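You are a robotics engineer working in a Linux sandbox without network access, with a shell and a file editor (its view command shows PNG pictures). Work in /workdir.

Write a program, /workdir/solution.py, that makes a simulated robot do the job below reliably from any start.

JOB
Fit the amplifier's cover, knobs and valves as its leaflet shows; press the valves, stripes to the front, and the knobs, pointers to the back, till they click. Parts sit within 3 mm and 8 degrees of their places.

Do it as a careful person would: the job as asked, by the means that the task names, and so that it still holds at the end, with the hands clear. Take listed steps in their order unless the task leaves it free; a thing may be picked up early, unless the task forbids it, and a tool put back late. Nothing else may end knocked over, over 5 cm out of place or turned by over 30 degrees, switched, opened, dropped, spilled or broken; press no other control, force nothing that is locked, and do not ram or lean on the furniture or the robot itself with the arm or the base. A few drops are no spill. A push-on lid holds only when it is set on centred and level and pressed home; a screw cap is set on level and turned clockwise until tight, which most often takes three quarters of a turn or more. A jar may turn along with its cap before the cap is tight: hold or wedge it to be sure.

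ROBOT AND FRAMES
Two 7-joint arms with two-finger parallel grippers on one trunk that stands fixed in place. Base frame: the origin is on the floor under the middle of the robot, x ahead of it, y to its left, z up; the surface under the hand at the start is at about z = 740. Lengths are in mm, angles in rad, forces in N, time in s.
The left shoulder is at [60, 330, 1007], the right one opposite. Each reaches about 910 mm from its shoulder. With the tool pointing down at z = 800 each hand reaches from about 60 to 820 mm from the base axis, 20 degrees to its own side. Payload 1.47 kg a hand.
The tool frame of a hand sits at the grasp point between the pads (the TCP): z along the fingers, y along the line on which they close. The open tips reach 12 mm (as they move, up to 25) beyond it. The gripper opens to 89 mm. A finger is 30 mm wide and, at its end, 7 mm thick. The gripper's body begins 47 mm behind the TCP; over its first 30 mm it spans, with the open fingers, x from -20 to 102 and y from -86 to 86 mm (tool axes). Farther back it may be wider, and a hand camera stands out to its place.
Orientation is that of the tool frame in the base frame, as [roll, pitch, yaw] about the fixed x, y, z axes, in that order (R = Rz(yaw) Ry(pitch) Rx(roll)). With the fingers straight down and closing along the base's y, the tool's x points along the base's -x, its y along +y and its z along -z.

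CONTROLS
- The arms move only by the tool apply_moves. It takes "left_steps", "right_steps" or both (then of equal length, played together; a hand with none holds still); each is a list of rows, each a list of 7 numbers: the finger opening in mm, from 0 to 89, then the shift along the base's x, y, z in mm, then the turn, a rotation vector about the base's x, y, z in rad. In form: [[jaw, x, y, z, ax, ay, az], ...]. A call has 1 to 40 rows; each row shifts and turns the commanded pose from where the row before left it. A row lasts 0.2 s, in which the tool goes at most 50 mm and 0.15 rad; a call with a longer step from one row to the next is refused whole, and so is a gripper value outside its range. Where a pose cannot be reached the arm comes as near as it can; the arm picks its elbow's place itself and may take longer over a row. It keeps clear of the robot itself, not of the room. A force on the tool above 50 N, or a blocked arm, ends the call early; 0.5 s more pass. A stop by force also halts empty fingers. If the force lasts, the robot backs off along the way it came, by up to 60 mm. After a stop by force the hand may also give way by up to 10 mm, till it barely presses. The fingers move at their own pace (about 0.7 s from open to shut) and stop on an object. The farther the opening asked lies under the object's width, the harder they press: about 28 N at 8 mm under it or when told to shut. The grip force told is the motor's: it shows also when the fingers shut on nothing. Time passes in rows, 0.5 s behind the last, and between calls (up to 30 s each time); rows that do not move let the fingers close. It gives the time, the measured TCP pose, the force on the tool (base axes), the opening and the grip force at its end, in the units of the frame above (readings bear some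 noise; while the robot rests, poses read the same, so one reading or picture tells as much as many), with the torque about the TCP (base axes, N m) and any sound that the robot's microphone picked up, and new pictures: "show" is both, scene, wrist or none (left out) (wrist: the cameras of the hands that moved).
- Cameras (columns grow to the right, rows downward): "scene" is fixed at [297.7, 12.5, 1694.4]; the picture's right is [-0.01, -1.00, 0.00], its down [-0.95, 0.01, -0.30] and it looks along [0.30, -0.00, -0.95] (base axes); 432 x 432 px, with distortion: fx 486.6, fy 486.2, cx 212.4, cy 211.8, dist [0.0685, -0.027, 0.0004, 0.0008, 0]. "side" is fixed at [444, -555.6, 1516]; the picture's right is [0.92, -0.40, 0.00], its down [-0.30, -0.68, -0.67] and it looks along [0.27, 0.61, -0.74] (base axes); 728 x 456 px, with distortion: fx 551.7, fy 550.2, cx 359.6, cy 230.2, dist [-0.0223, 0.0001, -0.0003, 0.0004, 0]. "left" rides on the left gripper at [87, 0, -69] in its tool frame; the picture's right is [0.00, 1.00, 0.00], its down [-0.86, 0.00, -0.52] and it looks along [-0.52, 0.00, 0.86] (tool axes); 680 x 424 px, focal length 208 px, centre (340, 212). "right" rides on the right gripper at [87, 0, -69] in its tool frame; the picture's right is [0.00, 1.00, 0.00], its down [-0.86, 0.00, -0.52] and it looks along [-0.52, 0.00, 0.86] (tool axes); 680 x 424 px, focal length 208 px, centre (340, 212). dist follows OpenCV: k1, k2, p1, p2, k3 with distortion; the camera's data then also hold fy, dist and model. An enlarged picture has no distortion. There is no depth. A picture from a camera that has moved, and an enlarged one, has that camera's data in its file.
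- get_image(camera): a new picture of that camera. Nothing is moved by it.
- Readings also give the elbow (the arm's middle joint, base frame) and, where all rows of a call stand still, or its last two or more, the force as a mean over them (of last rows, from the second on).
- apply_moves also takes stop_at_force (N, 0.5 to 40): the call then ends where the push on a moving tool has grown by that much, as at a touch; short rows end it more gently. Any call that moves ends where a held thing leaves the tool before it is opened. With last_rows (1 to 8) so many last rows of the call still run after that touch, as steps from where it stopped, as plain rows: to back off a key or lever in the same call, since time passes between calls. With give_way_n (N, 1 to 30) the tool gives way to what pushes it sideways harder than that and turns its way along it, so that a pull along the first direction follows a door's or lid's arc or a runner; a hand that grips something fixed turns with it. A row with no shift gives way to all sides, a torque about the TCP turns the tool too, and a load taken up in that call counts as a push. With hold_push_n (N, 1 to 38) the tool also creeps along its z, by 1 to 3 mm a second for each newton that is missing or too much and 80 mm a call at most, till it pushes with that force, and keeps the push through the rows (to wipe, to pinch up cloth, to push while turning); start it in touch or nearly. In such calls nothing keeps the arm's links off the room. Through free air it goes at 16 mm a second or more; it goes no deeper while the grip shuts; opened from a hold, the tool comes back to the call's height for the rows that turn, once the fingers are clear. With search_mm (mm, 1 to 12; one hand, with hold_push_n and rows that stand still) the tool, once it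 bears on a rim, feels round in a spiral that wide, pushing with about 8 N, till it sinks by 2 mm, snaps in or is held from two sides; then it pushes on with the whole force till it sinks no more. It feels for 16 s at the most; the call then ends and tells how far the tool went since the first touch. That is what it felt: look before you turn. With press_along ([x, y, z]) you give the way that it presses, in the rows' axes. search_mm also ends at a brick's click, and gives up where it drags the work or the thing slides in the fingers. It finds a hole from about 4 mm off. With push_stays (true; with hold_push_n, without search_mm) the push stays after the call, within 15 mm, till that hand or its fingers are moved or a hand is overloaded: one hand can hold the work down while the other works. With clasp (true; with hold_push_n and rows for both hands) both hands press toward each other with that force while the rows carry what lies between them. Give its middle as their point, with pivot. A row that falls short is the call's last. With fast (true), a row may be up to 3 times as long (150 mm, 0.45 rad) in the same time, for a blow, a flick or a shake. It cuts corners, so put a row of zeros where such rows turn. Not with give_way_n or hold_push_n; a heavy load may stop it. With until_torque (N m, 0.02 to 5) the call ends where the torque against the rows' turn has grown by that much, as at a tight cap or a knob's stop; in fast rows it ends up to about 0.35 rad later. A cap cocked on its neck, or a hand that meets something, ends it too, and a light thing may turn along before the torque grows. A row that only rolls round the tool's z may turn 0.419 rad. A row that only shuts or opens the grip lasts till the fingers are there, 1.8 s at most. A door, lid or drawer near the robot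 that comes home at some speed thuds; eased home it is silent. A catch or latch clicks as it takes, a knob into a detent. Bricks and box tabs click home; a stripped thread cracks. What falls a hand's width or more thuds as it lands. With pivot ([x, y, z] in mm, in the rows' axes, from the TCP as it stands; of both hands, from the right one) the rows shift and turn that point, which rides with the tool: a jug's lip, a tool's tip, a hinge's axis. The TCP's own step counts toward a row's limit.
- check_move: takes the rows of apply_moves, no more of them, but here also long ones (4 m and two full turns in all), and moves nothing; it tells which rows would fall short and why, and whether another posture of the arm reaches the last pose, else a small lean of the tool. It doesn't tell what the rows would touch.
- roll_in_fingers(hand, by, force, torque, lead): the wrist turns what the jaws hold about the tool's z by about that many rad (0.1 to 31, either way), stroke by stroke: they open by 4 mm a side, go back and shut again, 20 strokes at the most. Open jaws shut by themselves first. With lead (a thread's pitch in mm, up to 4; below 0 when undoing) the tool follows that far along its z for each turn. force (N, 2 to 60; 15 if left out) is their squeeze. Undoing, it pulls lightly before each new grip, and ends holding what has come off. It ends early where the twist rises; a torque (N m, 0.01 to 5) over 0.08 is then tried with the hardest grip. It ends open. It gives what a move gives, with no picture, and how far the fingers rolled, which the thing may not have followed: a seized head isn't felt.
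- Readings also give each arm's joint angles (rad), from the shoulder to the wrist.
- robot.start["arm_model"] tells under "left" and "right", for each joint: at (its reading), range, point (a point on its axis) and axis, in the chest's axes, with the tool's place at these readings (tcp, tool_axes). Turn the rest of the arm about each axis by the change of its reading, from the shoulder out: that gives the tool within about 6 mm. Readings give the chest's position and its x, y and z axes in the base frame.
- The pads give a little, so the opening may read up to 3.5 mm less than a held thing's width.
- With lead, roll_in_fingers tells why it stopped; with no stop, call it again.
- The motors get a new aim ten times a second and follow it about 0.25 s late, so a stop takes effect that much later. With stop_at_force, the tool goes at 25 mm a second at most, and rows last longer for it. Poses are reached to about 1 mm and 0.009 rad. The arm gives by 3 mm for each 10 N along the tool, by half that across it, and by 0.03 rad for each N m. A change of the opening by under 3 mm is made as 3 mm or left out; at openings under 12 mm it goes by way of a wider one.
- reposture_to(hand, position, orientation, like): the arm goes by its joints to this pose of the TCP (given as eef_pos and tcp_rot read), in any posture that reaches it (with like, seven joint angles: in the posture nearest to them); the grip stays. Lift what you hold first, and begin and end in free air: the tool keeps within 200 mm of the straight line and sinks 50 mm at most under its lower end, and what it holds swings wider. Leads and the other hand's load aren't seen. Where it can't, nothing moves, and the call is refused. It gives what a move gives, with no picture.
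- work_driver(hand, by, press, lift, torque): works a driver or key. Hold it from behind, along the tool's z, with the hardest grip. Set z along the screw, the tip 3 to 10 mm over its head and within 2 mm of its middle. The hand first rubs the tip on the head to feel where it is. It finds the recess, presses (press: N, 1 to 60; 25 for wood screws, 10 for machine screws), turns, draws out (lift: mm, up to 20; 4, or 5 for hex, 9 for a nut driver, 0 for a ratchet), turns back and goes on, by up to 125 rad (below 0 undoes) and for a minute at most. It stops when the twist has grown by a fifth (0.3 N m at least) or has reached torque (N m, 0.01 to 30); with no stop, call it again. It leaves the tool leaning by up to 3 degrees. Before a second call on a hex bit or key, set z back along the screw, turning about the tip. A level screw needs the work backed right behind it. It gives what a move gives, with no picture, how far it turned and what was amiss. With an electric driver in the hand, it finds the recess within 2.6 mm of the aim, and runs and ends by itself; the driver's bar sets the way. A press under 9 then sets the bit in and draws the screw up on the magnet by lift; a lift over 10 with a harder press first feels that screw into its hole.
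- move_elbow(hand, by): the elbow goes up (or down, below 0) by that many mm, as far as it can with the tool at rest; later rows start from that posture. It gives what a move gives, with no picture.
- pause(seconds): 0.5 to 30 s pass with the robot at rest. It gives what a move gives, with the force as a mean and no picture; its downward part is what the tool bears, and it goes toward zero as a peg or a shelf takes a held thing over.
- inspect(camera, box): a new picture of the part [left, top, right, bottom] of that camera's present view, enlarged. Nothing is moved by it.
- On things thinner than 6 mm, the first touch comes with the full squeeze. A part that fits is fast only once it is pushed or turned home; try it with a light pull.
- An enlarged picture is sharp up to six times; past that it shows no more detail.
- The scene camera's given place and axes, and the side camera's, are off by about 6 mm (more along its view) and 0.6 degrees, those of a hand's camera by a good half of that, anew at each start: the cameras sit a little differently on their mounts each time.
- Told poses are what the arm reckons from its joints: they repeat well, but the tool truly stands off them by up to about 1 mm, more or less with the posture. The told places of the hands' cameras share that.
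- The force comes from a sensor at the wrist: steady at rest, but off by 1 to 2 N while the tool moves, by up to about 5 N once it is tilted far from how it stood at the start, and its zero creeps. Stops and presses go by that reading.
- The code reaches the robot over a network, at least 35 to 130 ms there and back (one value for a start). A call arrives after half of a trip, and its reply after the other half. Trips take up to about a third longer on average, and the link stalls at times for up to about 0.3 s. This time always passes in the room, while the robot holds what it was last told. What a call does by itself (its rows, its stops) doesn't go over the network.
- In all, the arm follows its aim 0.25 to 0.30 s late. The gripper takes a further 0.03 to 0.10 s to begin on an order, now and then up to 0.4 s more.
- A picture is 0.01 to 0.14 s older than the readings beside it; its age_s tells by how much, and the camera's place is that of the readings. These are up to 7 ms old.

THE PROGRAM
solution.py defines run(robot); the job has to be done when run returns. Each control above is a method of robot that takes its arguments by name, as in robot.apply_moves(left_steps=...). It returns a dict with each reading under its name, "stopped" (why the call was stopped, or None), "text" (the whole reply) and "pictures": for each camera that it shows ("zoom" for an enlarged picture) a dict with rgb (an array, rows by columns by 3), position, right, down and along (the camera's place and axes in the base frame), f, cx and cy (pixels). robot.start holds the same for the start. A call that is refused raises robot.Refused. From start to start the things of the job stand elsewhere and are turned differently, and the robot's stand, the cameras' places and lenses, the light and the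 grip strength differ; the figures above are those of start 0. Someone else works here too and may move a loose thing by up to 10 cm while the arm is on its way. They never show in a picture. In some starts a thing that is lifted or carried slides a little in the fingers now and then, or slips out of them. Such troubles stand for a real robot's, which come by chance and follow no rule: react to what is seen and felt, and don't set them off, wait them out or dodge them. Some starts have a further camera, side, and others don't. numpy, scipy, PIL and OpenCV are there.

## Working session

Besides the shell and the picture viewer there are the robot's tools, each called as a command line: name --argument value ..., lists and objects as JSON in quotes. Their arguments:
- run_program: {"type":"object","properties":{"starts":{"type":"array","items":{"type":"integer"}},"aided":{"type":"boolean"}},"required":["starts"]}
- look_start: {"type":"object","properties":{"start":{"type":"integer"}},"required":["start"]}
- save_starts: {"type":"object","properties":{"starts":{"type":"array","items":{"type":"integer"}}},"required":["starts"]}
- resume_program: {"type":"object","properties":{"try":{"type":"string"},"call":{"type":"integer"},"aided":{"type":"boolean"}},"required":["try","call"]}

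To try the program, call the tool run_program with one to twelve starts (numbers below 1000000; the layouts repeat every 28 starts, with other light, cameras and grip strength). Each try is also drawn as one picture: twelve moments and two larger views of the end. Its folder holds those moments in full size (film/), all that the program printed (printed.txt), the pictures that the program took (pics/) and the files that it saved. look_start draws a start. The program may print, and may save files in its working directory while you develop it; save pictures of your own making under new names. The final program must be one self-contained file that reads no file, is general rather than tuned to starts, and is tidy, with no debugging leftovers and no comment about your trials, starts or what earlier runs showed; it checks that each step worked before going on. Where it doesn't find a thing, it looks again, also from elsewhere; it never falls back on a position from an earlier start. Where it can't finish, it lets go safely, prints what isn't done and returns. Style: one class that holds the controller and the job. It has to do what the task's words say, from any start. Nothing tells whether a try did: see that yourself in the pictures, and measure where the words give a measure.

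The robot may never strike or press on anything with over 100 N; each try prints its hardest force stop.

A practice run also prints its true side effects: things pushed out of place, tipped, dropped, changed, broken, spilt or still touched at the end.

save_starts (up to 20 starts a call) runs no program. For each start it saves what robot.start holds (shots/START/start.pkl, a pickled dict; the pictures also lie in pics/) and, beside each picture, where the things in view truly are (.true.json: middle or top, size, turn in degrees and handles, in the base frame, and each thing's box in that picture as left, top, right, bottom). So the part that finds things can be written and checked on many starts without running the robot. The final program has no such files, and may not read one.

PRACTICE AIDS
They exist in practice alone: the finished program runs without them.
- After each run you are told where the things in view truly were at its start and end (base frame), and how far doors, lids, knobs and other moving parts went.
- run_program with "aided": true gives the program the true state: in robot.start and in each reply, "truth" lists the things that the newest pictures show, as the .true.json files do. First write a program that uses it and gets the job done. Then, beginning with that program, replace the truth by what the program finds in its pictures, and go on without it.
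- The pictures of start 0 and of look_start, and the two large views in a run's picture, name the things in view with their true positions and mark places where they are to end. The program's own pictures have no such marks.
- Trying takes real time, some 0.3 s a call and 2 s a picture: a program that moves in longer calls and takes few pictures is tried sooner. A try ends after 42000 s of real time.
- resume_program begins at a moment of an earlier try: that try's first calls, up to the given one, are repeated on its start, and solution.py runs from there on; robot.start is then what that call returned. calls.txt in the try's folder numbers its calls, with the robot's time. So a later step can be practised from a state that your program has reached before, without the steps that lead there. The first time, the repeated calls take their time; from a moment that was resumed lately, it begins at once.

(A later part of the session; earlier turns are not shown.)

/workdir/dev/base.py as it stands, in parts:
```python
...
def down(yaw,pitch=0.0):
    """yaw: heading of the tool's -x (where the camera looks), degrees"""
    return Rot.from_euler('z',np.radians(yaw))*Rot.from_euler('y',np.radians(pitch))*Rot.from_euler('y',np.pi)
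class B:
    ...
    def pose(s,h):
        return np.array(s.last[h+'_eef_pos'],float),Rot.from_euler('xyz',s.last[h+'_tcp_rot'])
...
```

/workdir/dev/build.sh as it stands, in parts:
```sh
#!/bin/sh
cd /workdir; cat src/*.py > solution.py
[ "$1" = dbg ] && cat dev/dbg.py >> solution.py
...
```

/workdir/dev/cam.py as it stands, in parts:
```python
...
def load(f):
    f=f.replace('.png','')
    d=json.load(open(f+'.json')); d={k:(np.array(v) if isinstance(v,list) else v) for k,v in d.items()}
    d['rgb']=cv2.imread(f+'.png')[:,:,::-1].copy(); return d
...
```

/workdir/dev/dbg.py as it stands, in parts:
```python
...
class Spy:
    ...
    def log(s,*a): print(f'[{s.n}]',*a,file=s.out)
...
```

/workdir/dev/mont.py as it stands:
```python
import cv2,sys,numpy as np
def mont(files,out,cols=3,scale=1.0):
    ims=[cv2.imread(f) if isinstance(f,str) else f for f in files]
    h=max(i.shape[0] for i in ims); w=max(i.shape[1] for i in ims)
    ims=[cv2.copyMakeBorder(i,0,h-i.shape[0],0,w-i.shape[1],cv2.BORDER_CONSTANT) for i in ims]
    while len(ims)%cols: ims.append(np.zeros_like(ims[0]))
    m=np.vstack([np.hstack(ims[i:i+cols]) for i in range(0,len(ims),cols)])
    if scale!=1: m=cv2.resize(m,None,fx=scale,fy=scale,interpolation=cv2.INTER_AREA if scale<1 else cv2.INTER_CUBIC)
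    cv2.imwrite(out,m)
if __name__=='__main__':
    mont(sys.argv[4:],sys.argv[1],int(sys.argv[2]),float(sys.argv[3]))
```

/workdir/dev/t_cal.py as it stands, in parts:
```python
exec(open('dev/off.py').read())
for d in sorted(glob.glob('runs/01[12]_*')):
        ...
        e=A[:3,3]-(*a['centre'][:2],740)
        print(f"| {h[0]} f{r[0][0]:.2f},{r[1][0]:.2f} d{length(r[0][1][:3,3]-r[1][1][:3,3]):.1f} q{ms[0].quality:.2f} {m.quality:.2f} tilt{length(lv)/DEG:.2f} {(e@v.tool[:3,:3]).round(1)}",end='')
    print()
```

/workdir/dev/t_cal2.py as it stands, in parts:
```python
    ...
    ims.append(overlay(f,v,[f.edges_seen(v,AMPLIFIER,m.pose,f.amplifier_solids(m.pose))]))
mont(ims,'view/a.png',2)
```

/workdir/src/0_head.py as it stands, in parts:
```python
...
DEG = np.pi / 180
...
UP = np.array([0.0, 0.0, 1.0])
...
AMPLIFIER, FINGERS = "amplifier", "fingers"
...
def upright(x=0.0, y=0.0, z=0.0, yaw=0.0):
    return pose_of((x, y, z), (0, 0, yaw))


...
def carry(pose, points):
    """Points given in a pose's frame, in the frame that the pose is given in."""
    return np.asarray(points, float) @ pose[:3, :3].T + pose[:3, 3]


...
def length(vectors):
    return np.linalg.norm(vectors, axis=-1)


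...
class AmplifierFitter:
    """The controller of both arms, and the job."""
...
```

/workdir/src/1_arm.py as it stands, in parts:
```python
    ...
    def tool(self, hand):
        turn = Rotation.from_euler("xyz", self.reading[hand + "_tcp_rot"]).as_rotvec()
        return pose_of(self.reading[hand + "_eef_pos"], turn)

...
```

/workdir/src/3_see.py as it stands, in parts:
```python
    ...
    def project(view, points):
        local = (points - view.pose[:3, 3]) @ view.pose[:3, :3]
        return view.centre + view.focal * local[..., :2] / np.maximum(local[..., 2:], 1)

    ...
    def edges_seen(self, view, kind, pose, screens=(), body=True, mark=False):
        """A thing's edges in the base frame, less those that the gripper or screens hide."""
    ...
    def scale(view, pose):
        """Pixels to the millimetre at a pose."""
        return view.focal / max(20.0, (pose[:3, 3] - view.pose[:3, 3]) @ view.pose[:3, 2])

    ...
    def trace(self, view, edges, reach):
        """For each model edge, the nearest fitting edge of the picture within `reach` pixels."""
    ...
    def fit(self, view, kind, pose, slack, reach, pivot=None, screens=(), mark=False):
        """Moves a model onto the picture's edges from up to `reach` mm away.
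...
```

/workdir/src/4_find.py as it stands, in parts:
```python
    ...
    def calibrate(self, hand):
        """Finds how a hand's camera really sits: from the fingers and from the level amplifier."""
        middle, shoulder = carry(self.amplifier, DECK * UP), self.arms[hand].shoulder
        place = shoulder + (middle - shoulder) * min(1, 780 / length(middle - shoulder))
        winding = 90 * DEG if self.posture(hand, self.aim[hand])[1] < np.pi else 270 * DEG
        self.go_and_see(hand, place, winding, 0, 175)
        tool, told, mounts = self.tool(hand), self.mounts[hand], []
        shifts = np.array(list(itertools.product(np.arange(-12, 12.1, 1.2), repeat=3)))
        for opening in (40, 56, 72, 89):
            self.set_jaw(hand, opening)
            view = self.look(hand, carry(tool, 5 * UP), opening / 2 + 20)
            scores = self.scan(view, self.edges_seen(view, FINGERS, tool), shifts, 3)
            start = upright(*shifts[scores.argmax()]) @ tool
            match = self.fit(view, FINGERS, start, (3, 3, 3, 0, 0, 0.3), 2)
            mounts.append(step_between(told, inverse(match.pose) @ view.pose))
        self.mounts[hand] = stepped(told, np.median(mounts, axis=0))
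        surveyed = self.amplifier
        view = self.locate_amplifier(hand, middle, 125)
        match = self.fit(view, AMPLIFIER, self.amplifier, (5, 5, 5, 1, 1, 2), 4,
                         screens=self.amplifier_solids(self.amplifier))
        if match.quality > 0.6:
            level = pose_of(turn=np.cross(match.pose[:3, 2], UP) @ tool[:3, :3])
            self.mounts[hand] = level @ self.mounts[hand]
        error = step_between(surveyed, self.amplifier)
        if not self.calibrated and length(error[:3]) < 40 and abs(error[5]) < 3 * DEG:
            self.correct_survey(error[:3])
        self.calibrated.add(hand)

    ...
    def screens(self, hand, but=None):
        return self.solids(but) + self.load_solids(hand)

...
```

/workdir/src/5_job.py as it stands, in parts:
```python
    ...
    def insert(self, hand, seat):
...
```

run_program --starts '[2,4,12]' --aided true

```text
start 2: the program ran to its end; ended at 658 s after 459 calls; force stops 0; side effects: none; picture: runs/013_start2/film.png
truly, at the start (base frame, mm): valve amplifier middle [521.0, 52.0, 783.0], turned -89.0 degrees; transformer cover middle [713.0, -53.0, 763.0], turned -67.0 degrees; large valve middle [542.0, 243.0, 790.0], turned -41.0 degrees; large valve middle [393.0, 221.0, 790.0], turned -136.0 degrees; rectifier valve middle [467.0, 232.0, 782.0], turned -111.0 degrees; small valve middle [478.0, -85.0, 777.0], turned -44.0 degrees; small valve middle [418.0, -80.0, 777.0], turned -129.0 degrees; control knob middle [560.0, -138.0, 749.0], turned -106.0 degrees; control knob middle [607.0, -150.0, 749.0], turned 11.0 degrees; long valve holder middle [467.0, 232.0, 748.0], turned -81.0 degrees; short valve holder middle [448.0, -83.0, 748.0], turned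 -94.0 degrees; gauze panel middle [512.0, -300.0, 787.0], turned -90.0 degrees; gauze panel middle [554.0, -300.0, 787.0], turned -90.0 degrees; gauze panel middle [596.0, -300.0, 787.0], turned -90.0 degrees; panel holder middle [575.0, -300.0, 748.0], turned -90.0 degrees; gauze panel middle [638.0, -300.0, 787.0], turned -90.0 degrees
truly, at the end (base frame, mm): valve amplifier middle [520.0, 51.0, 783.0], turned -88.0 degrees; transformer cover middle [555.0, 53.0, 807.0], turned -88.0 degrees; large valve middle [547.0, 115.0, 829.0], turned -88.0 degrees; large valve middle [552.0, -9.0, 829.0], turned -87.0 degrees; rectifier valve middle [467.0, 232.0, 782.0], turned -111.0 degrees; small valve middle [503.0, 11.0, 817.0], turned -87.0 degrees; small valve middle [500.0, 91.0, 817.0], turned -88.0 degrees; control knob middle [471.0, 119.0, 793.0], turned -79.0 degrees; control knob middle [476.0, -21.0, 793.0], turned -83.0 degrees; long valve holder middle [467.0, 232.0, 748.0], turned -81.0 degrees; thumb nut middle [469.0, -490.0, 748.0], turned -90.0 degrees; thumb nut middle [469.0, -420.0, 748.0], turned -90.0 degrees; short valve holder middle [448.0, -83.0, 748.0], turned -94.0 degrees; cheese safe frame middle [578.0, -455.0, 797.0], turned -90.0 degrees; gauze panel middle [512.0, -300.0, 787.0], turned -90.0 degrees; gauze panel middle [554.0, -300.0, 787.0], turned -90.0 degrees
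the hand met something beside a cover
a rectifier valve has moved
a rectifier valve has moved
a rectifier valve has moved
filled 7 calls 459 t 658.3

start 4: the program ran to its end; ended at 265 s after 158 calls; force stops 0; side effects: va knob1 is still touched; picture: runs/013_start4/film.png
truly, at the start (base frame, mm): valve amplifier middle [633.0, -1.0, 783.0], turned -106.0 degrees; transformer cover middle [416.0, 21.0, 763.0], turned 139.0 degrees; large valve middle [621.0, 174.0, 790.0], turned -55.0 degrees; large valve middle [472.0, 187.0, 790.0], turned -150.0 degrees; rectifier valve middle [547.0, 181.0, 782.0], turned -125.0 degrees; small valve middle [666.0, -158.0, 777.0], turned -38.0 degrees; small valve middle [606.0, -160.0, 777.0], turned -123.0 degrees; control knob middle [641.0, -242.0, 749.0], turned -151.0 degrees; control knob middle [469.0, -111.0, 749.0], turned 0.0 degrees; gauze panel middle [562.0, -350.0, 787.0], turned -90.0 degrees; gauze panel middle [604.0, -350.0, 787.0], turned -90.0 degrees; short valve holder middle [636.0, -159.0, 748.0], turned -88.0 degrees; gauze panel middle [646.0, -350.0, 787.0], turned -90.0 degrees; long valve holder middle [547.0, 181.0, 748.0], turned -95.0 degrees; panel holder middle [625.0, -350.0, 748.0], turned -90.0 degrees; gauze panel middle [688.0, -350.0, 787.0], turned -90.0 degrees
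truly, at the end (base frame, mm): valve amplifier middle [633.0, -1.0, 783.0], turned -106.0 degrees; transformer cover middle [667.0, -11.0, 807.0], turned 74.0 degrees; large valve middle [621.0, 174.0, 790.0], turned -55.0 degrees; large valve middle [472.0, 187.0, 790.0], turned -150.0 degrees; rectifier valve middle [547.0, 181.0, 782.0], turned -125.0 degrees; small valve middle [666.0, -158.0, 777.0], turned -38.0 degrees; small valve middle [606.0, -160.0, 777.0], turned -123.0 degrees; control knob middle [641.0, -242.0, 749.0], turned -151.0 degrees; control knob middle [571.0, -56.0, 815.0], turned -107.0 degrees; short valve holder middle [636.0, -159.0, 748.0], turned -88.0 degrees; long valve holder middle [547.0, 181.0, 748.0], turned -95.0 degrees; gauze panel middle [562.0, -350.0, 787.0], turned -90.0 degrees; gauze panel middle [604.0, -350.0, 787.0], turned -90.0 degrees; gauze panel middle [646.0, -350.0, 787.0], turned -90.0 degrees; panel holder middle [625.0, -350.0, 748.0], turned -90.0 degrees; gauze panel middle [688.0, -350.0, 787.0], turned -90.0 degrees
a cover has moved
a cover has moved
the knob isn't in the fingers as it should be
filled 1 calls 158 t 265.2

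start 12: the program ran to its end; ended at 126 s after 64 calls; force stops 0; side effects: va cover is still touched; picture: runs/013_start12/film.png
truly, at the start (base frame, mm): valve amplifier middle [691.0, 296.0, 783.0], turned 70.0 degrees; transformer cover middle [480.0, 107.0, 763.0], turned -81.0 degrees; large valve middle [626.0, 465.0, 790.0], turned -45.0 degrees; large valve middle [476.0, 452.0, 790.0], turned -140.0 degrees; rectifier valve middle [551.0, 459.0, 782.0], turned -115.0 degrees; small valve middle [537.0, 211.0, 777.0], turned -44.0 degrees; small valve middle [478.0, 216.0, 777.0], turned -129.0 degrees; control knob middle [697.0, 52.0, 749.0], turned -121.0 degrees; control knob middle [649.0, 137.0, 749.0], turned -60.0 degrees; gauze panel middle [562.0, -50.0, 787.0], turned -90.0 degrees; gauze panel middle [604.0, -50.0, 787.0], turned -90.0 degrees; gauze panel middle [646.0, -50.0, 787.0], turned -90.0 degrees; panel holder middle [625.0, -50.0, 748.0], turned -90.0 degrees; thumb nut middle [519.0, -170.0, 748.0], turned -90.0 degrees; gauze panel middle [688.0, -50.0, 787.0], turned -90.0 degrees; short valve holder middle [508.0, 213.0, 748.0], turned -94.0 degrees
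truly, at the end (base frame, mm): valve amplifier middle [691.0, 296.0, 783.0], turned 70.0 degrees; transformer cover middle [657.0, 308.0, 863.0], turned -109.0 degrees; large valve middle [626.0, 465.0, 790.0], turned -45.0 degrees; large valve middle [476.0, 452.0, 790.0], turned -140.0 degrees; rectifier valve middle [551.0, 459.0, 782.0], turned -115.0 degrees; small valve middle [537.0, 211.0, 777.0], turned -44.0 degrees; small valve middle [478.0, 216.0, 777.0], turned -129.0 degrees; control knob middle [697.0, 52.0, 749.0], turned -121.0 degrees; control knob middle [649.0, 137.0, 749.0], turned -60.0 degrees; short valve holder middle [508.0, 213.0, 748.0], turned -94.0 degrees; long valve holder middle [551.0, 459.0, 748.0], turned -85.0 degrees; leaflet middle [937.0, 307.0, 873.0], turned -91.0 degrees; gauze panel middle [646.0, -50.0, 787.0], turned -90.0 degrees; gauze panel middle [688.0, -50.0, 787.0], turned -90.0 degrees; gauze panel middle [604.0, -50.0, 787.0], turned -90.0 degrees; gauze panel middle [562.0, -50.0, 787.0], turned -90.0 degrees
the hand met something beside a cover
the cover isn't in the fingers as it should be
filled 0 calls 64 t 125.5
```

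```bash
cd /workdir; cut -c1-230 runs/013_start2/log.txt | sed 's/locate_amplifier/amp/; s/ tilt 0\/0//'; echo; tail -n 12 runs/013_start4/log.txt | cut -c1-200; echo; tail -n 8 runs/013_start12/log.txt | cut -c1-200
```

```text
[15] survey err [ 7.8 -0.8  0. ] yaw 0.7
     small valve err [ 9.  -0.6  0.5] yaw 44.0
     small valve err [ 9.1 -1.1  0.5] yaw 129.0
     rectifier valve err [ 7.3 -1.   0. ] yaw 111.0
     large valve err [ 6.5 -0.2  0. ] yaw 41.0
     large valve err [ 7.1 -1.8  0. ] yaw 136.0
     cover err [ 9.5 -0.   0.3] yaw 179.5
     knob err [10.2 -0.3 -0.9] yaw -11.0
     knob err [ 9.6 -0.6 -0.9] yaw 106.0 q0.95 cpu26
[27] amp err [ 0.  -0.4  0. ] yaw 0.2 [521.01, 51.56] q0.56 
[27] calibrate right [ 86.9  -1.8 -69.4] scene [-7.8  0.4  0. ] q0.60 
[30] spot right cover True err [ 0.2 -0.3  0.3] yaw -179.8 q0.65 
[33] spot right cover True err [ 0.2 -0.7  0.3] yaw -0.5 q0.73 
[34]   ! apply_moves stopped in row 23 (right hand): the force on the tool changed by as much as was asked; the commanded pose now lies on the row's line, as far along as the tool got None
[34] take RAISED RuntimeError('the hand met something beside a cover') q0.00
[48] survey err [ 0.  -0.4  0. ] yaw 0.7
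     small valve err [ 1.2 -0.2  0.5] yaw 44.0
     small valve err [ 1.4 -0.8  0.5] yaw 129.0
     rectifier valve err [-0.4 -0.7  0. ] yaw 111.0
     large valve err [-0.6 -1.4  0. ] yaw 136.0
     large valve err [-1.2  0.1  0. ] yaw 41.0
     cover err [ 1.5 -0.3  0.3] yaw 179.4
     knob err [ 2.5  0.1 -0.9] yaw -11.0
     knob err [ 1.8 -0.3 -0.9] yaw 106.0 q0.96 cpu24
[59] amp err [-0.2 -0.3  0. ] yaw 0.4 [520.77, 51.65] q0.95 
[59] calibrate left [ 84.5  -3.6 -67. ] scene [-7.8  0.4  0. ] q0.96 
[62] spot left cover True err [-0.7 -0.7  0.3] yaw 179.6 q0.68 
[65] spot left cover True err [-0.3 -1.   0.3] yaw -0.4 q0.83 
[68] take left cover w50.0 f27.5 lean7 side90 wind139 t135  
[71] amp err [-0.6 -0.3  0. ] yaw 0.4 [520.38, 51.67] q0.96 
[72] gauge err [-0.8 -0.2  0.7] yaw 0.4 tilt 1/0 change [-0.2  0.  -0.6 -0.  -0.7  0.1] w50.0 q0.75 
[74] amp err [-0.4 -0.3  0. ] yaw 0.4 [520.63, 51.68] q0.79 
[75] gauge err [ 0.1 -0.4  0.5] yaw 0.4 change [ 0.3  0.   0.1  0.   0.5 -0. ] w50.0 q0.63 
[118] press True 43.1/-1 41.2/-1 40.1/-1 38.5/-1 37.0/-1 36.3/-1 33.8/-0 32.3/-1 30.7/-1 29.6/-1 27.5/-1 26.6/-1 24.6/-1 23.3/-1 22.2/-1 20.4/-1 19.0/-1 17.6/-1 16.2/-1 14.5/-1 13.0/-1 11.1/-1 9.8/-1 8.5/-1 6.7/-1 5.4/-1 4.0/-1 2.
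[125] spot right knob True err [ 0.7  0.5 -0.9] yaw -1.0 q0.87 
[128] spot right knob True err [ 0.2  0.1 -0.9] yaw 1.3 q0.81 
[131] spot right knob True err [-0.  -0.5 -0.9] yaw -2.8 q0.86 
[135] take right knob w24.8 f28.0 lean-7 side-60 wind257 t215  
[140] amp err [ 0.3 -0.2  0. ] yaw 0.2 [521.28, 51.82] q0.55 cpu4
[141] gauge err [-0.1 -0.  -0.5] yaw -8.4 tilt 3/0 change [-0.4  0.  -0.2  0.6 -2.6  5.7] w24.8 q0.87 
[145] amp err [-0.3 -0.8  0. ] yaw 0.5 [520.65, 51.21] q0.70 cpu4
[146] gauge err [-0.1 -0.6 -0.2] yaw -8.9 tilt 1/2 change [ 0.1 -0.1 -0.1  0.1 -0.8  0.3] w24.8 q0.72 
[170]   ! apply_moves None snap
[176] press True 12.3/0 10.1/-0 9.4/-0 7.4/0 6.1/0 4.7/1 3.8/1 2.5/2 2.1/3 1.8/7 1.5/8 1.5/9 1.5/12 1.4/14 1.4/16 1.4/17 1.4/20 1.3/21 1.3/22 0.4/24 0.3/19 0.3/15 0.3/11 0.4/5 0.3/3 0.4/-0 end [-1.9 -1.1  0.4  8.5  6.3 -0.5]  
[181] spot right knob True err [ 0.4 -0.4 -0.9] yaw 0.3 q0.91 
[189] take right knob w24.1 f27.8 lean-14 side-170 wind267 t279  
[192] amp err [-1.1  0.4  0. ] yaw 0.3 [518.91, 51.43] q0.68 
[193] gauge err [-0.7 -0.5  0.1] yaw -4.1 tilt 3/0 change [ 0.1  0.1 -0.2  0.8 -3.7  3.8] w24.1 q0.84 
[196] amp err [-0.8  0.3  0. ] yaw 0.4 [519.19, 51.28] q0.72 
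[197] gauge err [-0.4 -0.7  0.3] yaw -4.3 tilt 1/4 change [ 0.1 -0.  -0.2  0.1 -0.6  0.4] w24.1 q0.88 
[220]   ! apply_moves None snap
[225] press True 12.3/-0 11.1/2 8.7/0 7.3/0 6.0/1 4.2/-1 2.9/1 2.4/3 2.2/5 1.8/8 1.7/11 1.7/13 1.7/16 1.6/18 1.6/22 1.5/23 0.6/27 0.6/20 0.6/16 0.6/10 0.6/6 0.7/0 end [-0.1  0.   0.7 -0.7  0.3  0.2]  
[233] spot left large valve False err [0.2 0.2 0. ] yaw 136.0 q0.81 
[237] spot left large valve True err [ 0.7 -0.4  0. ] yaw -0.8 q0.79 
[240] spot left large valve False err [-0.4  0.   0. ] yaw 41.0 q0.86 
[244] spot left large valve True err [-0.3  0.5  0. ] yaw -0.2 q0.84 
[247] spot left large valve False err [0.3 0.1 0. ] yaw -0.8 q0.75 
[252] take left large valve w37.4 f27.6 lean0 side80 wind52 t374  
[255] amp err [-0.7  0.1  0. ] yaw 0.3 [519.3, 51.11] q0.93 
[256] gauge err [0.3 0.2 0.1] yaw 0.1 tilt 1/1 change [-0.1 -0.6 -0.4  0.4 -0.5 -0. ] w37.4 q0.79 
[258] amp err [-1.   0.3  0. ] yaw 0.3 [519.05, 51.29] q0.93 
[259] gauge err [-0.1 -0.5  0. ] yaw -0.4 tilt 0/1 change [ 0.  -0.  -0.2  0.  -0.3  0. ] w37.4 q0.78 
[280]   ! apply_moves None snap
[283] press True 10.7/-0 9.5/-0 9.0/3 7.9/5 7.9/4 6.3/5 5.9/7 5.8/9 5.4/10 5.0/12 4.7/13 4.5/16 4.2/17 4.1/19 0.1/15 0.1/10 0.1/6 0.1/1 end [ 0.2 -0.1  0.1  6.6 -7.   0.8]  
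[288] spot left large valve True err [-0.9  0.6  0. ] yaw -0.0 q0.76 
[296] take left large valve w37.4 f27.4 lean-7 side60 wind122 t424  
[299] amp err [-0.6 -0.1  0. ] yaw 0.3 [519.36, 50.87] q0.76 
[300] gauge err [-0.5 -0.9 -0.4] yaw 1.0 tilt 1/0 change [ 0.1  0.2 -0.3 -0.2 -0.8 -0.8] w37.4 q0.76 
[303] amp err [-0.5 -0.1  0. ] yaw 0.4 [519.49, 50.87] q0.72 
[304] gauge err [-0.3 -0.1  0.1] yaw 0.9 tilt 0/1 change [ 0.  -0.  -0.2  0.  -0.2  0.4] w37.4 q0.78 
[322]   ! apply_moves None snap
[325] press True 10.8/-0 9.7/0 9.1/2 8.7/4 7.8/6 6.5/6 6.0/8 5.5/11 5.3/13 4.8/16 4.4/18 0.4/12 0.4/9 0.3/3 0.6/-4 end [-0.2  0.2  0.6  0.5 -4.3 -3.9]  
[330] spot left small valve True err [0.6 0.3 0.5] yaw -0.9 q0.85 
[333] spot left small valve True err [ 0.8 -0.4  0.5] yaw 0.0 q0.90 
[336] spot left small valve True err [0.1 0.6 0.5] yaw -0.2 q0.82 
[339] take left small valve w20.7 f27.1 lean0 side10 wind101 t472  
[342] amp err [-0.5  0.4  0. ] yaw 0.3 [519.5, 51.4] q0.88 
[343] gauge err [0.3 0.  0.9] yaw -0.2 change [-0.3  0.1 -0.1 -0.1  0.1  0.3] w20.7 q0.86 
[345] amp err [-0.4  0.5  0. ] yaw 0.3 [519.65, 51.52] q0.84 
[346] gauge err [0.5 0.2 0.1] yaw -0.3 change [-0.  -0.1 -0.1  0.1 -0.3  0.6] w20.7 q0.75 
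[364]   ! apply_moves None snap
[366] press True 11.0/-0 9.7/0 8.8/2 8.4/3 7.7/4 6.2/5 5.7/6 5.7/8 5.3/10 4.6/11 4.5/13 0.1/10 0.1/4 0.1/-0 end [ 0.1 -0.1  0.1  4.7 -4.5 -0.5]  
[375] spot right small valve True err [ 1.  -0.3  0.5] yaw -0.6 q0.69 
[379] take right small valve w20.7 f27.3 lean0 side-10 wind276 t532  
[382] amp err [-0.   0.4  0. ] yaw 0.5 [519.99, 51.42] q0.64 
[383] gauge err [ 0.1 -0.5 -0.2] yaw 0.1 change [-0.3  0.1 -0.  -0.2 -0.2  0.2] w20.7 q0.70 
[385] amp err [0.3 0.2 0. ] yaw 0.3 [520.3, 51.23] q0.61 
[386] gauge err [ 1.2 -0.1  0.2] yaw -0.0 tilt 1/0 change [-0.2  0.2 -0.1 -0.1 -0.6 -0.5] w20.7 q0.78 
[405]   ! apply_moves None snap
[408] press True 10.3/0 9.4/1 8.9/3 7.6/4 7.6/5 7.2/5 6.1/7 5.9/8 5.4/10 5.0/11 4.7/13 4.4/14 0.5/11 0.6/8 0.6/4 0.6/-1 end [-0.5  0.3  0.6  3.8  4.2 -0.7]  
[416] spot left rectifier valve True err [0.4 0.4 0. ] yaw 0.5 q0.81 
[419] spot left rectifier valve True err [0.1 0.2 0. ] yaw 49.7 q0.86 
[419] take RAISED RuntimeError('a rectifier valve has moved') q0.00
[433] survey err [-0.2  0.1  0. ] yaw 0.7
     rectifier valve err [-0.4 -0.6  0. ] yaw 111.0 q0.76 cpu15
[436] spot left rectifier valve True err [1.  0.6 0. ] yaw 0.1 q0.85 
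[439] spot left rectifier valve True err [-0.   0.1  0. ] yaw 49.6 q0.85 
[439] take RAISED RuntimeError('a rectifier valve has moved') q0.00
[453] survey err [-0.2  0.1  0. ] yaw 0.7
     rectifier valve err [-0.4 -0.6  0. ] yaw 111.0 q0.78 cpu15
[456] spot left rectifier valve True err [0.3 0.2 0. ] yaw 1.0 q0.84 
[459] spot left rectifier valve True err [0.4 0.2 0. ] yaw 50.1 q0.86 
[459] take RAISED RuntimeError('a rectifier valve has moved') q0.00

[81] gauge err [0.7 0.3 0. ] yaw 179.8 tilt 0/0 change [-0.7 -0.2 -0.9  0.  -0.8 -0.1] w55.9 q0.48 
[83] locate_amplifier err [0.5 0.4 0. ] yaw 0.4 tilt 0/0 [633.48, -0.62] q0.95 
[84] gauge err [0.7 0.4 0.9] yaw -179.6 tilt 1/1 change [ 0.5  0.  -0.2  0.1  0.8  0. ] w55.9 q0.52 
[127] press True 43.3/-1 40.4/-1 39.6/-1 38.2/-1 36.3/-1 34.9/-1 33.4/-1 32.1/-1 30.1/-1 28.4/-1 27.4/-1 26.5/-0 24.5/-1 23.1/-1 21.5/-1 20.1/-0 18.6/-1 16.7/-1 14.9/-1 13.6/-1 11.7/-0 10.7/-1 9.1/-1 
[142] locate_amplifier err [-0.2  0.   0. ] yaw 0.3 tilt 0/0 [632.79, -0.95] q0.96 
[142] calibrate right [ 86.3  -2.5 -72.9] scene [ -3.7 -15.    0. ] q0.95 
[145] spot right knob True err [ 0.2  0.3 -0.9] yaw 0.5 tilt 0/0 q0.86 
[148] spot right knob True err [ 1.  -0.3 -0.9] yaw -1.4 tilt 0/0 q0.86 
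[151] spot right knob True err [ 1.2 -0.6 -0.9] yaw -1.2 tilt 0/0 q0.95 
[154] take right knob w24.8 f28.0 lean0 side-150 wind271 t259  
[157] locate_amplifier err [ 0.1 -0.2  0. ] yaw 0.2 tilt 0/0 [633.11, -1.18] q0.76 
[158] gauge RAISED RuntimeError("the knob isn't in the fingers as it should be") q0.32

     cover err [-4.1 -4.8  0.3] yaw 89.7 tilt 0/0
     knob err [-0.4 -2.3 -0.9] yaw 121.0 tilt 0/0
     knob err [-1.6 -1.5 -0.9] yaw 60.0 tilt 0/0 q0.96 cpu24
[49] spot left cover True err [0.6 1.  0.3] yaw 179.6 tilt 0/0 q0.77 
[52] spot left cover True err [0.4 0.5 0.3] yaw 179.4 tilt 0/0 q0.78 
[60] take left cover w56.0 f27.8 lean0 side-0 wind223 t120  
[63] locate_amplifier err [-0.9 -0.7  0. ] yaw -0.1 tilt 0/0 [690.14, 295.3] q0.89 
[64] gauge RAISED RuntimeError("the cover isn't in the fingers as it should be") q0.27
```

```bash
cd /workdir && cat > dev/off.py <<'E'
import json,glob,pickle,sys,time,os
exec(''.join(open(f).read() for f in sorted(glob.glob('src/*.py'))))
np.set_printoptions(precision=2,suppress=True,linewidth=200)
NAME={'transformer cover':'cover','control knob':'knob','valve amplifier':AMPLIFIER}
START=pickle.load(open('shots/0/start.pkl','rb'))
def fitter(e=None):
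    f=AmplifierFitter(Record(start=START))
    if e:
        f.amplifier=e.amp; f.parts=[Record(**p) for p in e.parts]; f.held=e.held and Record(**e.held)
        for s,x in zip(f.seats,e.filled): s.filled=x
        if hasattr(e,'tool'):
            f.tool=lambda h:e.tool; f.opening=lambda h:e.view.opening; f.look=lambda *a:e.view
    return f
def entries(d):
    d=d if d.startswith('runs') else glob.glob(f'runs/{d}')[0]
    E=[Record(**e,run=d[5:]) for e in pickle.load(open(d+'/log.pkl','rb'))]
    for e in E: e.view=Record(**{**e.view,'shade':e.view['shade'].astype(np.float32),'slopes':{}})
    return E
def entry(d,n): return min(entries(d),key=lambda e:abs(e.n-n))
def truth(e,kind,near):
    T=[t for t in e.truth if NAME.get(t['name'],t['name'])==kind]
    return min(T,key=lambda t:length(np.array(t['centre'])-near[:3])) if T else None
def overlay(f,v,items,sc=1,text=''):
    im=cv2.cvtColor(cv2.resize(np.clip(255*(v.shade/255)**.7,0,255).astype(np.uint8),None,fx=sc,fy=sc,interpolation=cv2.INTER_AREA if sc<1 else cv2.INTER_LINEAR),cv2.COLOR_GRAY2BGR)
    for e in items:
        if not len(e): continue
        t=f.trace(v,e,max(2,0.9*f.scale(v,upright(*e[0,:3]))))
        for u,ok in zip((f.project(v,e[:,:3])+.5)*sc-.5,t.found): cv2.circle(im,(int(round(u[0])),int(round(u[1]))),1,(0,255,0) if ok else (0,0,255),-1)
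    cv2.putText(im,text,(3,14),0,.45,(0,255,255),1)
    return im
sys.path.insert(0,'dev')
from mont import mont
E
cat > dev/show.py <<'E'
# usage: show.py cols scale run:n run:n ...   (draws the prior model in each logged view)
exec(open('dev/off.py').read())
ims=[]
for a in sys.argv[3:]:
    d,ns=a.split(':'); E=entries(d)
    for n in ns.split(','):
        e=min(E,key=lambda e:abs(e.n-int(n))); f=fitter(e); it=[]
        if e.caller=='gauge': it=[f.edges_seen(e.view,f.held.kind,e.tool@f.held.pose,mark=True)]
        elif e.caller=='locate_amplifier': it=[f.edges_seen(e.view,AMPLIFIER,e.amp,f.screens(e.hand))]
        else: it=[f.edges_seen(e.view,p.kind,p.pose,mark=True) for p in f.parts]
        ims.append(overlay(f,e.view,it,float(sys.argv[2]),f'{e.run} {e.n} {e.caller}'))
mont(ims,'view/a.png',int(sys.argv[1]))
E
python3 dev/show.py 3 0.8 013_start2:141,193,419,33 013_start4:158,81 013_start12:64; grep -n "spot\|RAISED" runs/013_start4/log.txt | head -8; grep -B3 -A1 '!' runs/013_start12/log.txt | cut -c1-150; sed -n 33,37p runs/013_start2/calls.txt | cut -c1-300
```

```text
12:[30] spot left cover True err [4.5 0.2 0.3] yaw -89.7 tilt 0/0 q0.62 
13:[33] spot left cover True err [1.  0.3 0.3] yaw -179.8 tilt 0/0 q0.77 
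14:[33] take RAISED RuntimeError('a cover has moved') q0.00
24:[50] spot left cover True err [4.2 0.3 0.3] yaw -89.4 tilt 0/0 q0.55 
25:[53] spot left cover True err [1.  0.1 0.3] yaw -179.6 tilt 0/0 q0.72 
26:[53] take RAISED RuntimeError('a cover has moved') q0.00
36:[70] spot left cover True err [-0.   1.5  0.3] yaw 1.2 tilt 0/0 q0.53 
37:[73] spot left cover True err [1.  1.3 0.3] yaw -179.8 tilt 0/0 q0.73 
[26] calibrate left [ 85.9   1.9 -73.4] scene [ 3.3 17.   0. ] q0.95 
[29] spot left cover True err [-0.3  0.3  0.3] yaw 179.8 tilt 0/0 q0.78 
[32] spot left cover True err [-0.3  0.4  0.3] yaw 179.3 tilt 0/0 q0.68 
[33]   ! apply_moves stopped in row 20 (left hand): the force on the tool changed by as much as was asked; the commanded pose now lies on the row's li
[33] take RAISED RuntimeError('the hand met something beside a cover') q0.00
33 64.5 s inspect
34 69.8 s apply_moves
35 70.8 s apply_moves
36 71.8 s apply_moves
37 74.9 s apply_moves
```

View /workdir/view/a.png

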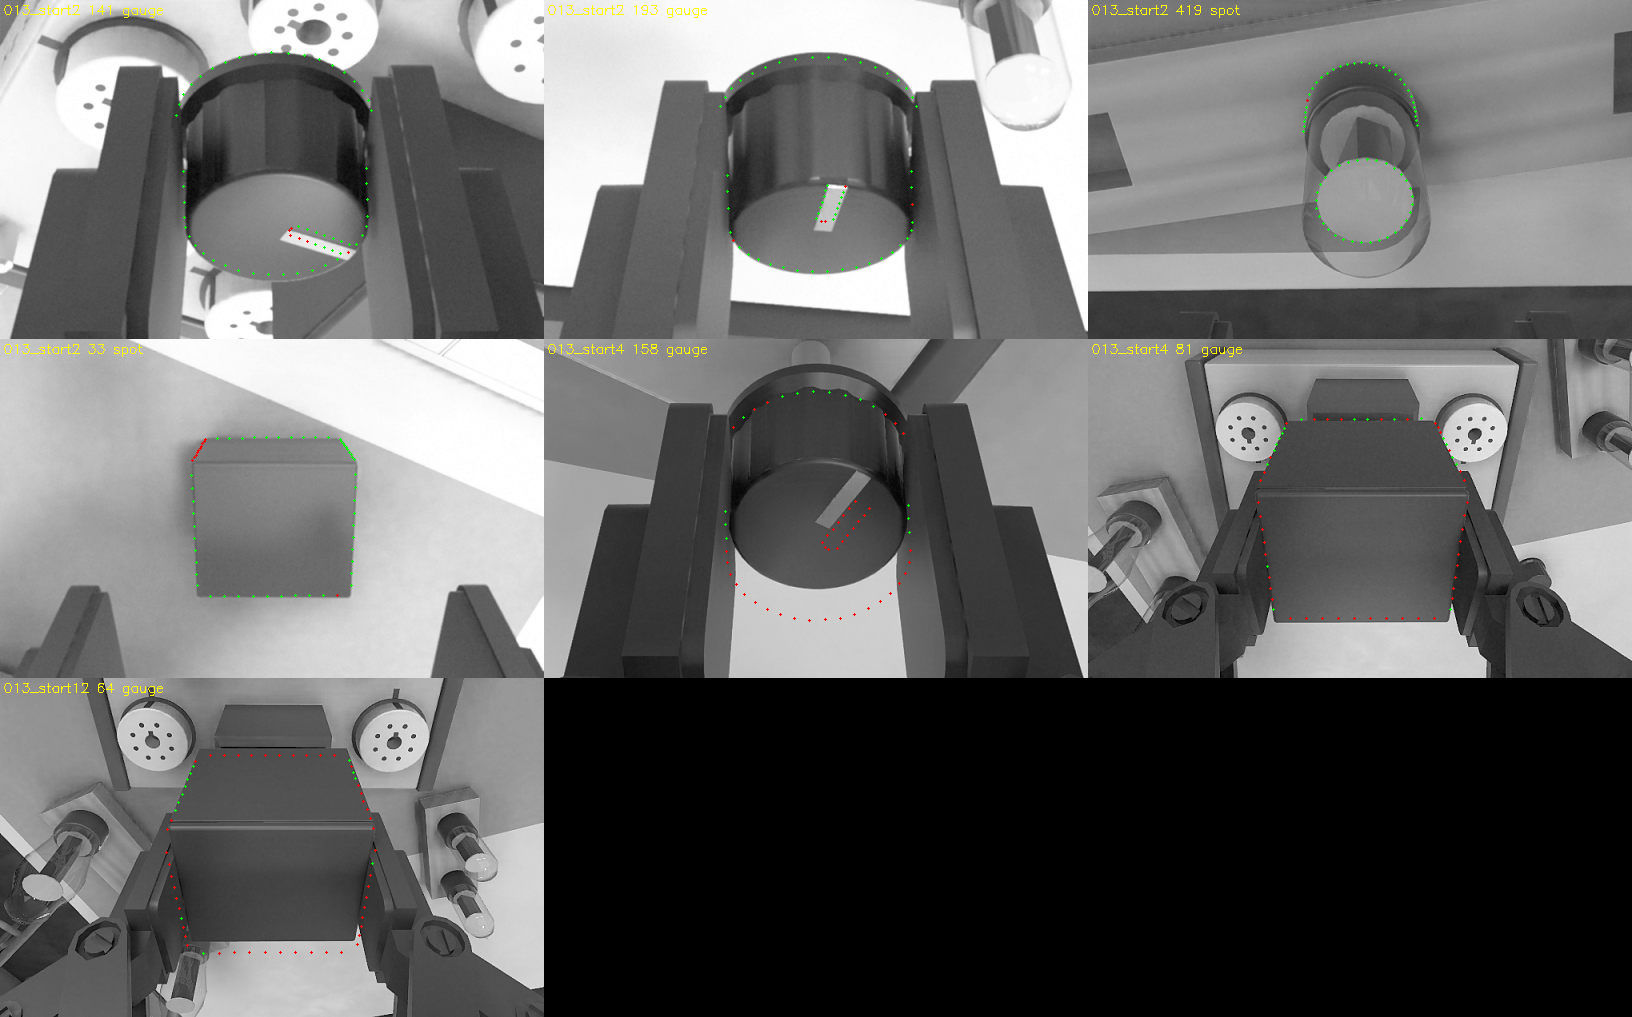

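```bash
cd /workdir && python3 - <<'E'
exec(open('dev/off.py').read())
for d in ('013_start2','013_start12'):
    for e in entries(d):
        if e.n<75 and e.caller!='calibrate':
            t=truth(e,'cover',np.zeros(3)); print(d,e.n,e.caller,t and (t['centre'],t['yaw']),hasattr(e,'tool') and (e.tool[:3,3],e.tool[:3,2],e.view.opening))
E
ls runs/013_start2 runs/013_start2/film; sed -n 1,3p runs/013_start2/calls.txt
```

```text
013_start2 15 look_from_above ([713.0, -53.0, 763.0], -67.0) False
013_start2 26 locate_amplifier ([713.0, -53.0, 763.0], -67.0) (array([528.7,  50.9, 925.5]), array([-0.,  0., -1.]), 88.8)
013_start2 27 locate_amplifier ([713.0, -53.0, 763.0], -67.0) (array([528.7,  50.9, 925.5]), array([-0.,  0., -1.]), 88.8)
013_start2 30 spot ([713.0, -53.0, 763.0], -67.0) (array([728.5, -58.8, 868.9]), array([ 0.07,  0.02, -1.  ]), 88.8)
013_start2 33 spot ([713.0, -53.0, 763.0], -67.0) (array([711.9, -54.1, 876.8]), array([ 0.22,  0.09, -0.97]), 69.9)
013_start2 48 look_from_above ([683.0, 17.0, 763.0], -66.0) False
013_start2 59 locate_amplifier ([683.0, 17.0, 763.0], -66.0) (array([521.1,  50.9, 925.4]), array([ 0., -0., -1.]), 88.8)
013_start2 62 spot ([683.0, 17.0, 763.0], -66.0) (array([699. ,  21.7, 855.2]), array([ 0.01,  0.  , -1.  ]), 88.8)
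013_start2 65 spot ([683.0, 17.0, 763.0], -66.0) (array([682.4,  16.7, 825.1]), array([ 0.05, -0.11, -0.99]), 64.0)
013_start2 71 locate_amplifier ([556.0, 53.0, 867.0], -89.0) (array([556.2,  53.4, 887.7]), array([ 0.  , -0.12, -0.99]), 50.0)
013_start2 72 gauge ([557.0, 53.0, 867.0], -89.0) (array([556.2,  53.4, 887.7]), array([ 0.  , -0.12, -0.99]), 50.0)
013_start2 74 locate_amplifier ([557.0, 52.0, 884.0], -89.0) (array([557.1,  52.6, 904.6]), array([ 0.  , -0.13, -0.99]), 50.0)
013_start12 14 look_from_above ([480.0, 107.0, 763.0], -81.0) False
013_start12 25 locate_amplifier ([480.0, 107.0, 763.0], -81.0) (array([687. , 278.2, 925.7]), array([ 0., -0., -1.]), 88.9)
013_start12 26 locate_amplifier ([480.0, 107.0, 763.0], -81.0) (array([687. , 278.2, 925.7]), array([ 0., -0., -1.]), 88.9)
013_start12 29 spot ([480.0, 107.0, 763.0], -81.0) (array([480.4,  90.9, 867.2]), array([ 0.,  0., -1.]), 88.9)
013_start12 32 spot ([480.0, 107.0, 763.0], -81.0) (array([479.6, 107.5, 874.7]), array([ 0.,  0., -1.]), 64.0)
013_start12 46 look_from_above ([428.0, 117.0, 763.0], -76.0) False
013_start12 49 spot ([428.0, 117.0, 763.0], -76.0) (array([427.7,  97.1, 867. ]), array([ 0., -0., -1.]), 88.9)
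013_start12 52 spot ([428.0, 117.0, 763.0], -76.0) (array([429.2, 117.8, 821. ]), array([-0.,  0., -1.]), 70.0)
013_start12 63 locate_amplifier ([657.0, 308.0, 862.0], -109.0) (array([656.1, 307.6, 886.4]), array([-0.,  0., -1.]), 56.0)
013_start12 64 gauge ([657.0, 308.0, 863.0], -109.0) (array([656.1, 307.6, 886.4]), array([-0.,  0., -1.]), 56.0)
runs/013_start2:
calls.txt
film
film.png
log.pkl
log.txt
pics
printed.txt
solution.py

runs/013_start2/film:
00_0s.png
01_46s.png
02_70s.png
03_114s.png
04_147s.png
05_182s.png
06_225s.png
07_282s.png
08_359s.png
09_445s.png
10_549s.png
11_658s.png
1 1.0 s apply_moves
2 5.6 s apply_moves
3 7.3 s move_elbow
```

```bash
cd /workdir && cat src/*.py > solution.py && cat >> solution.py <<'E'

def run(robot):
    r=robot.start
    print({k:r[k] for k in r if k.startswith('right_')})
    robot.get_image(camera='right')
E
```

```text
(no output)
```

resume_program --try "013_start2" --call 34

```text
start 2: the program ran to its end; ended at 70 s after 1 calls; force stops 0; side effects: va cover is still touched; picture: runs/014_start2/film.png
truly, at the start (base frame, mm): valve amplifier middle [521.0, 52.0, 783.0], turned -89.0 degrees; transformer cover middle [713.0, -53.0, 763.0], turned -67.0 degrees; large valve middle [542.0, 243.0, 790.0], turned -41.0 degrees; large valve middle [393.0, 221.0, 790.0], turned -136.0 degrees; rectifier valve middle [467.0, 232.0, 782.0], turned -111.0 degrees; small valve middle [478.0, -85.0, 777.0], turned -44.0 degrees; small valve middle [418.0, -80.0, 777.0], turned -129.0 degrees; control knob middle [560.0, -138.0, 749.0], turned -106.0 degrees; control knob middle [607.0, -150.0, 749.0], turned 11.0 degrees; long valve holder middle [467.0, 232.0, 748.0], turned -81.0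 degrees; short valve holder middle [448.0, -83.0, 748.0], turned -94.0 degrees; gauze panel middle [512.0, -300.0, 787.0], turned -90.0 degrees; gauze panel middle [554.0, -300.0, 787.0], turned -90.0 degrees; gauze panel middle [596.0, -300.0, 787.0], turned -90.0 degrees; panel holder middle [575.0, -300.0, 748.0], turned -90.0 degrees; gauze panel middle [638.0, -300.0, 787.0], turned -90.0 degrees
truly, at the end (base frame, mm): valve amplifier middle [521.0, 52.0, 783.0], turned -89.0 degrees; transformer cover middle [683.0, 16.0, 763.0], turned -66.0 degrees; large valve middle [542.0, 243.0, 790.0], turned -41.0 degrees; large valve middle [393.0, 221.0, 790.0], turned -136.0 degrees; rectifier valve middle [467.0, 232.0, 782.0], turned -111.0 degrees; small valve middle [478.0, -85.0, 777.0], turned -44.0 degrees; small valve middle [418.0, -80.0, 777.0], turned -129.0 degrees; control knob middle [560.0, -138.0, 749.0], turned -106.0 degrees; control knob middle [607.0, -150.0, 749.0], turned 11.0 degrees; leaflet middle [884.0, 13.0, 873.0], turned -90.0 degrees; gauze panel middle [638.0, -300.0, 787.0], turned -90.0 degrees; short valve holder middle [448.0, -83.0, 748.0], turned -94.0 degrees; gauze panel middle [596.0, -300.0, 787.0], turned -90.0 degrees; panel holder middle [575.0, -300.0, 748.0], turned -90.0 degrees; gauze panel middle [554.0, -300.0, 787.0], turned -90.0 degrees; gauze panel middle [512.0, -300.0, 787.0], turned -90.0 degrees
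{'right_eef_pos': [711.3, -53.4, 798.0], 'right_tcp_rot': [-3.138, -0.244, 0.394], 'right_contact_force': [0.3, -0.4, 1.0], 'right_ft_torque': [0.03, 0.01, 0.0], 'right_grip_width': 69.9, 'right_gripper_force': 0.1, 'right_joint angles': [0.534, 0.852, -0.182, 1.37, 0.206, 0.691, -0.108], 'right_elbow': [284.0, -209.0, 1160.9]}
```

```bash
cd /workdir
python3 - <<'E'
exec(open('dev/off.py').read())
ims=[]
for d,n in (('013_start4',30),('013_start4',70),('013_start2',30),('013_start12',29)):
    e=entry(d,n); f=fitter(e); t=truth(e,'cover',np.zeros(3))
    m=f.fit(e.view,'cover',upright(*t['centre'][:2],740,t['yaw']*DEG),(3,3,0,0,0,3),2)
    ims.append(overlay(f,e.view,[f.edges_seen(e.view,'cover',m.pose)],1,f'{m.quality:.2f}')[40:400,140:540])
mont(ims,'view/a.png',4)
for d,n in (('013_start4',158),('013_start12',64),('013_start4',81)):
    e=entry(d,n); f=fitter(e); k=f.held.kind; c=carry(e.tool@f.held.pose,UP*(9 if k=='knob' else 23)); t=truth(e,k,c)
    print(d,(t['centre']-c)@e.tool[:3,:3],t['tilt'])
E
```

```text
013_start4 [ 1.34 -0.23  5.5 ] 0
013_start12 [ 1.12 -0.65  3.5 ] 0
013_start4 [-0.94  0.28 -1.22] 0
```

View /workdir/view/a.png

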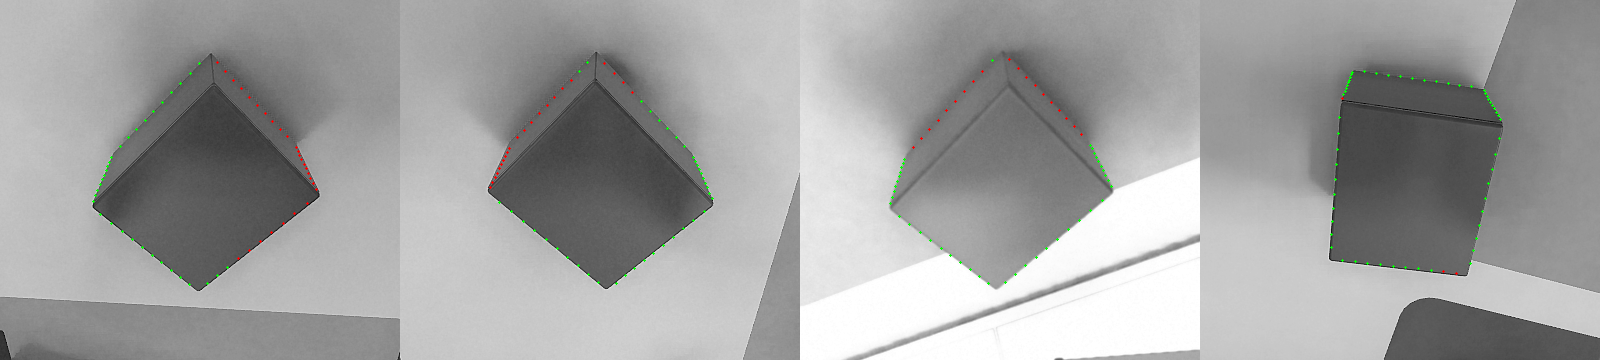

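```bash
cd /workdir && python3 - <<'E'
exec(open('dev/off.py').read())
ims=[]
E=entries('013_start2')
for n in (26,192,382,385):
    e=min(E,key=lambda e:abs(e.n-n)); f=fitter(e)
    m=f.fit(e.view,AMPLIFIER,upright(520.3,51.4,740,-88.4*DEG),(3,3,0,0,0,1),3,screens=f.screens(e.hand))
    m2=f.fit(e.view,AMPLIFIER,m.pose,(3,3,3,1,1,1),2,screens=f.screens(e.hand)); print(m2.quality,m2.pose[:3,3],m2.pose[:2,2]/DEG)
    ims.append(overlay(f,e.view,[f.edges_seen(e.view,AMPLIFIER,m.pose,f.screens(e.hand))],1,f'{m.quality:.2f}'))
mont(ims,'view/a.png',2)
E
```

```text
0.660377358490566 [521.35  51.69 740.15] [-0.26  0.06]
0.7028423772609819 [519.    51.37 740.15] [-0.07  0.02]
0.6468085106382979 [519.55  51.35 739.95] [0.44 0.16]
0.603448275862069 [520.4   51.42 740.41] [-0.2  -0.17]
```

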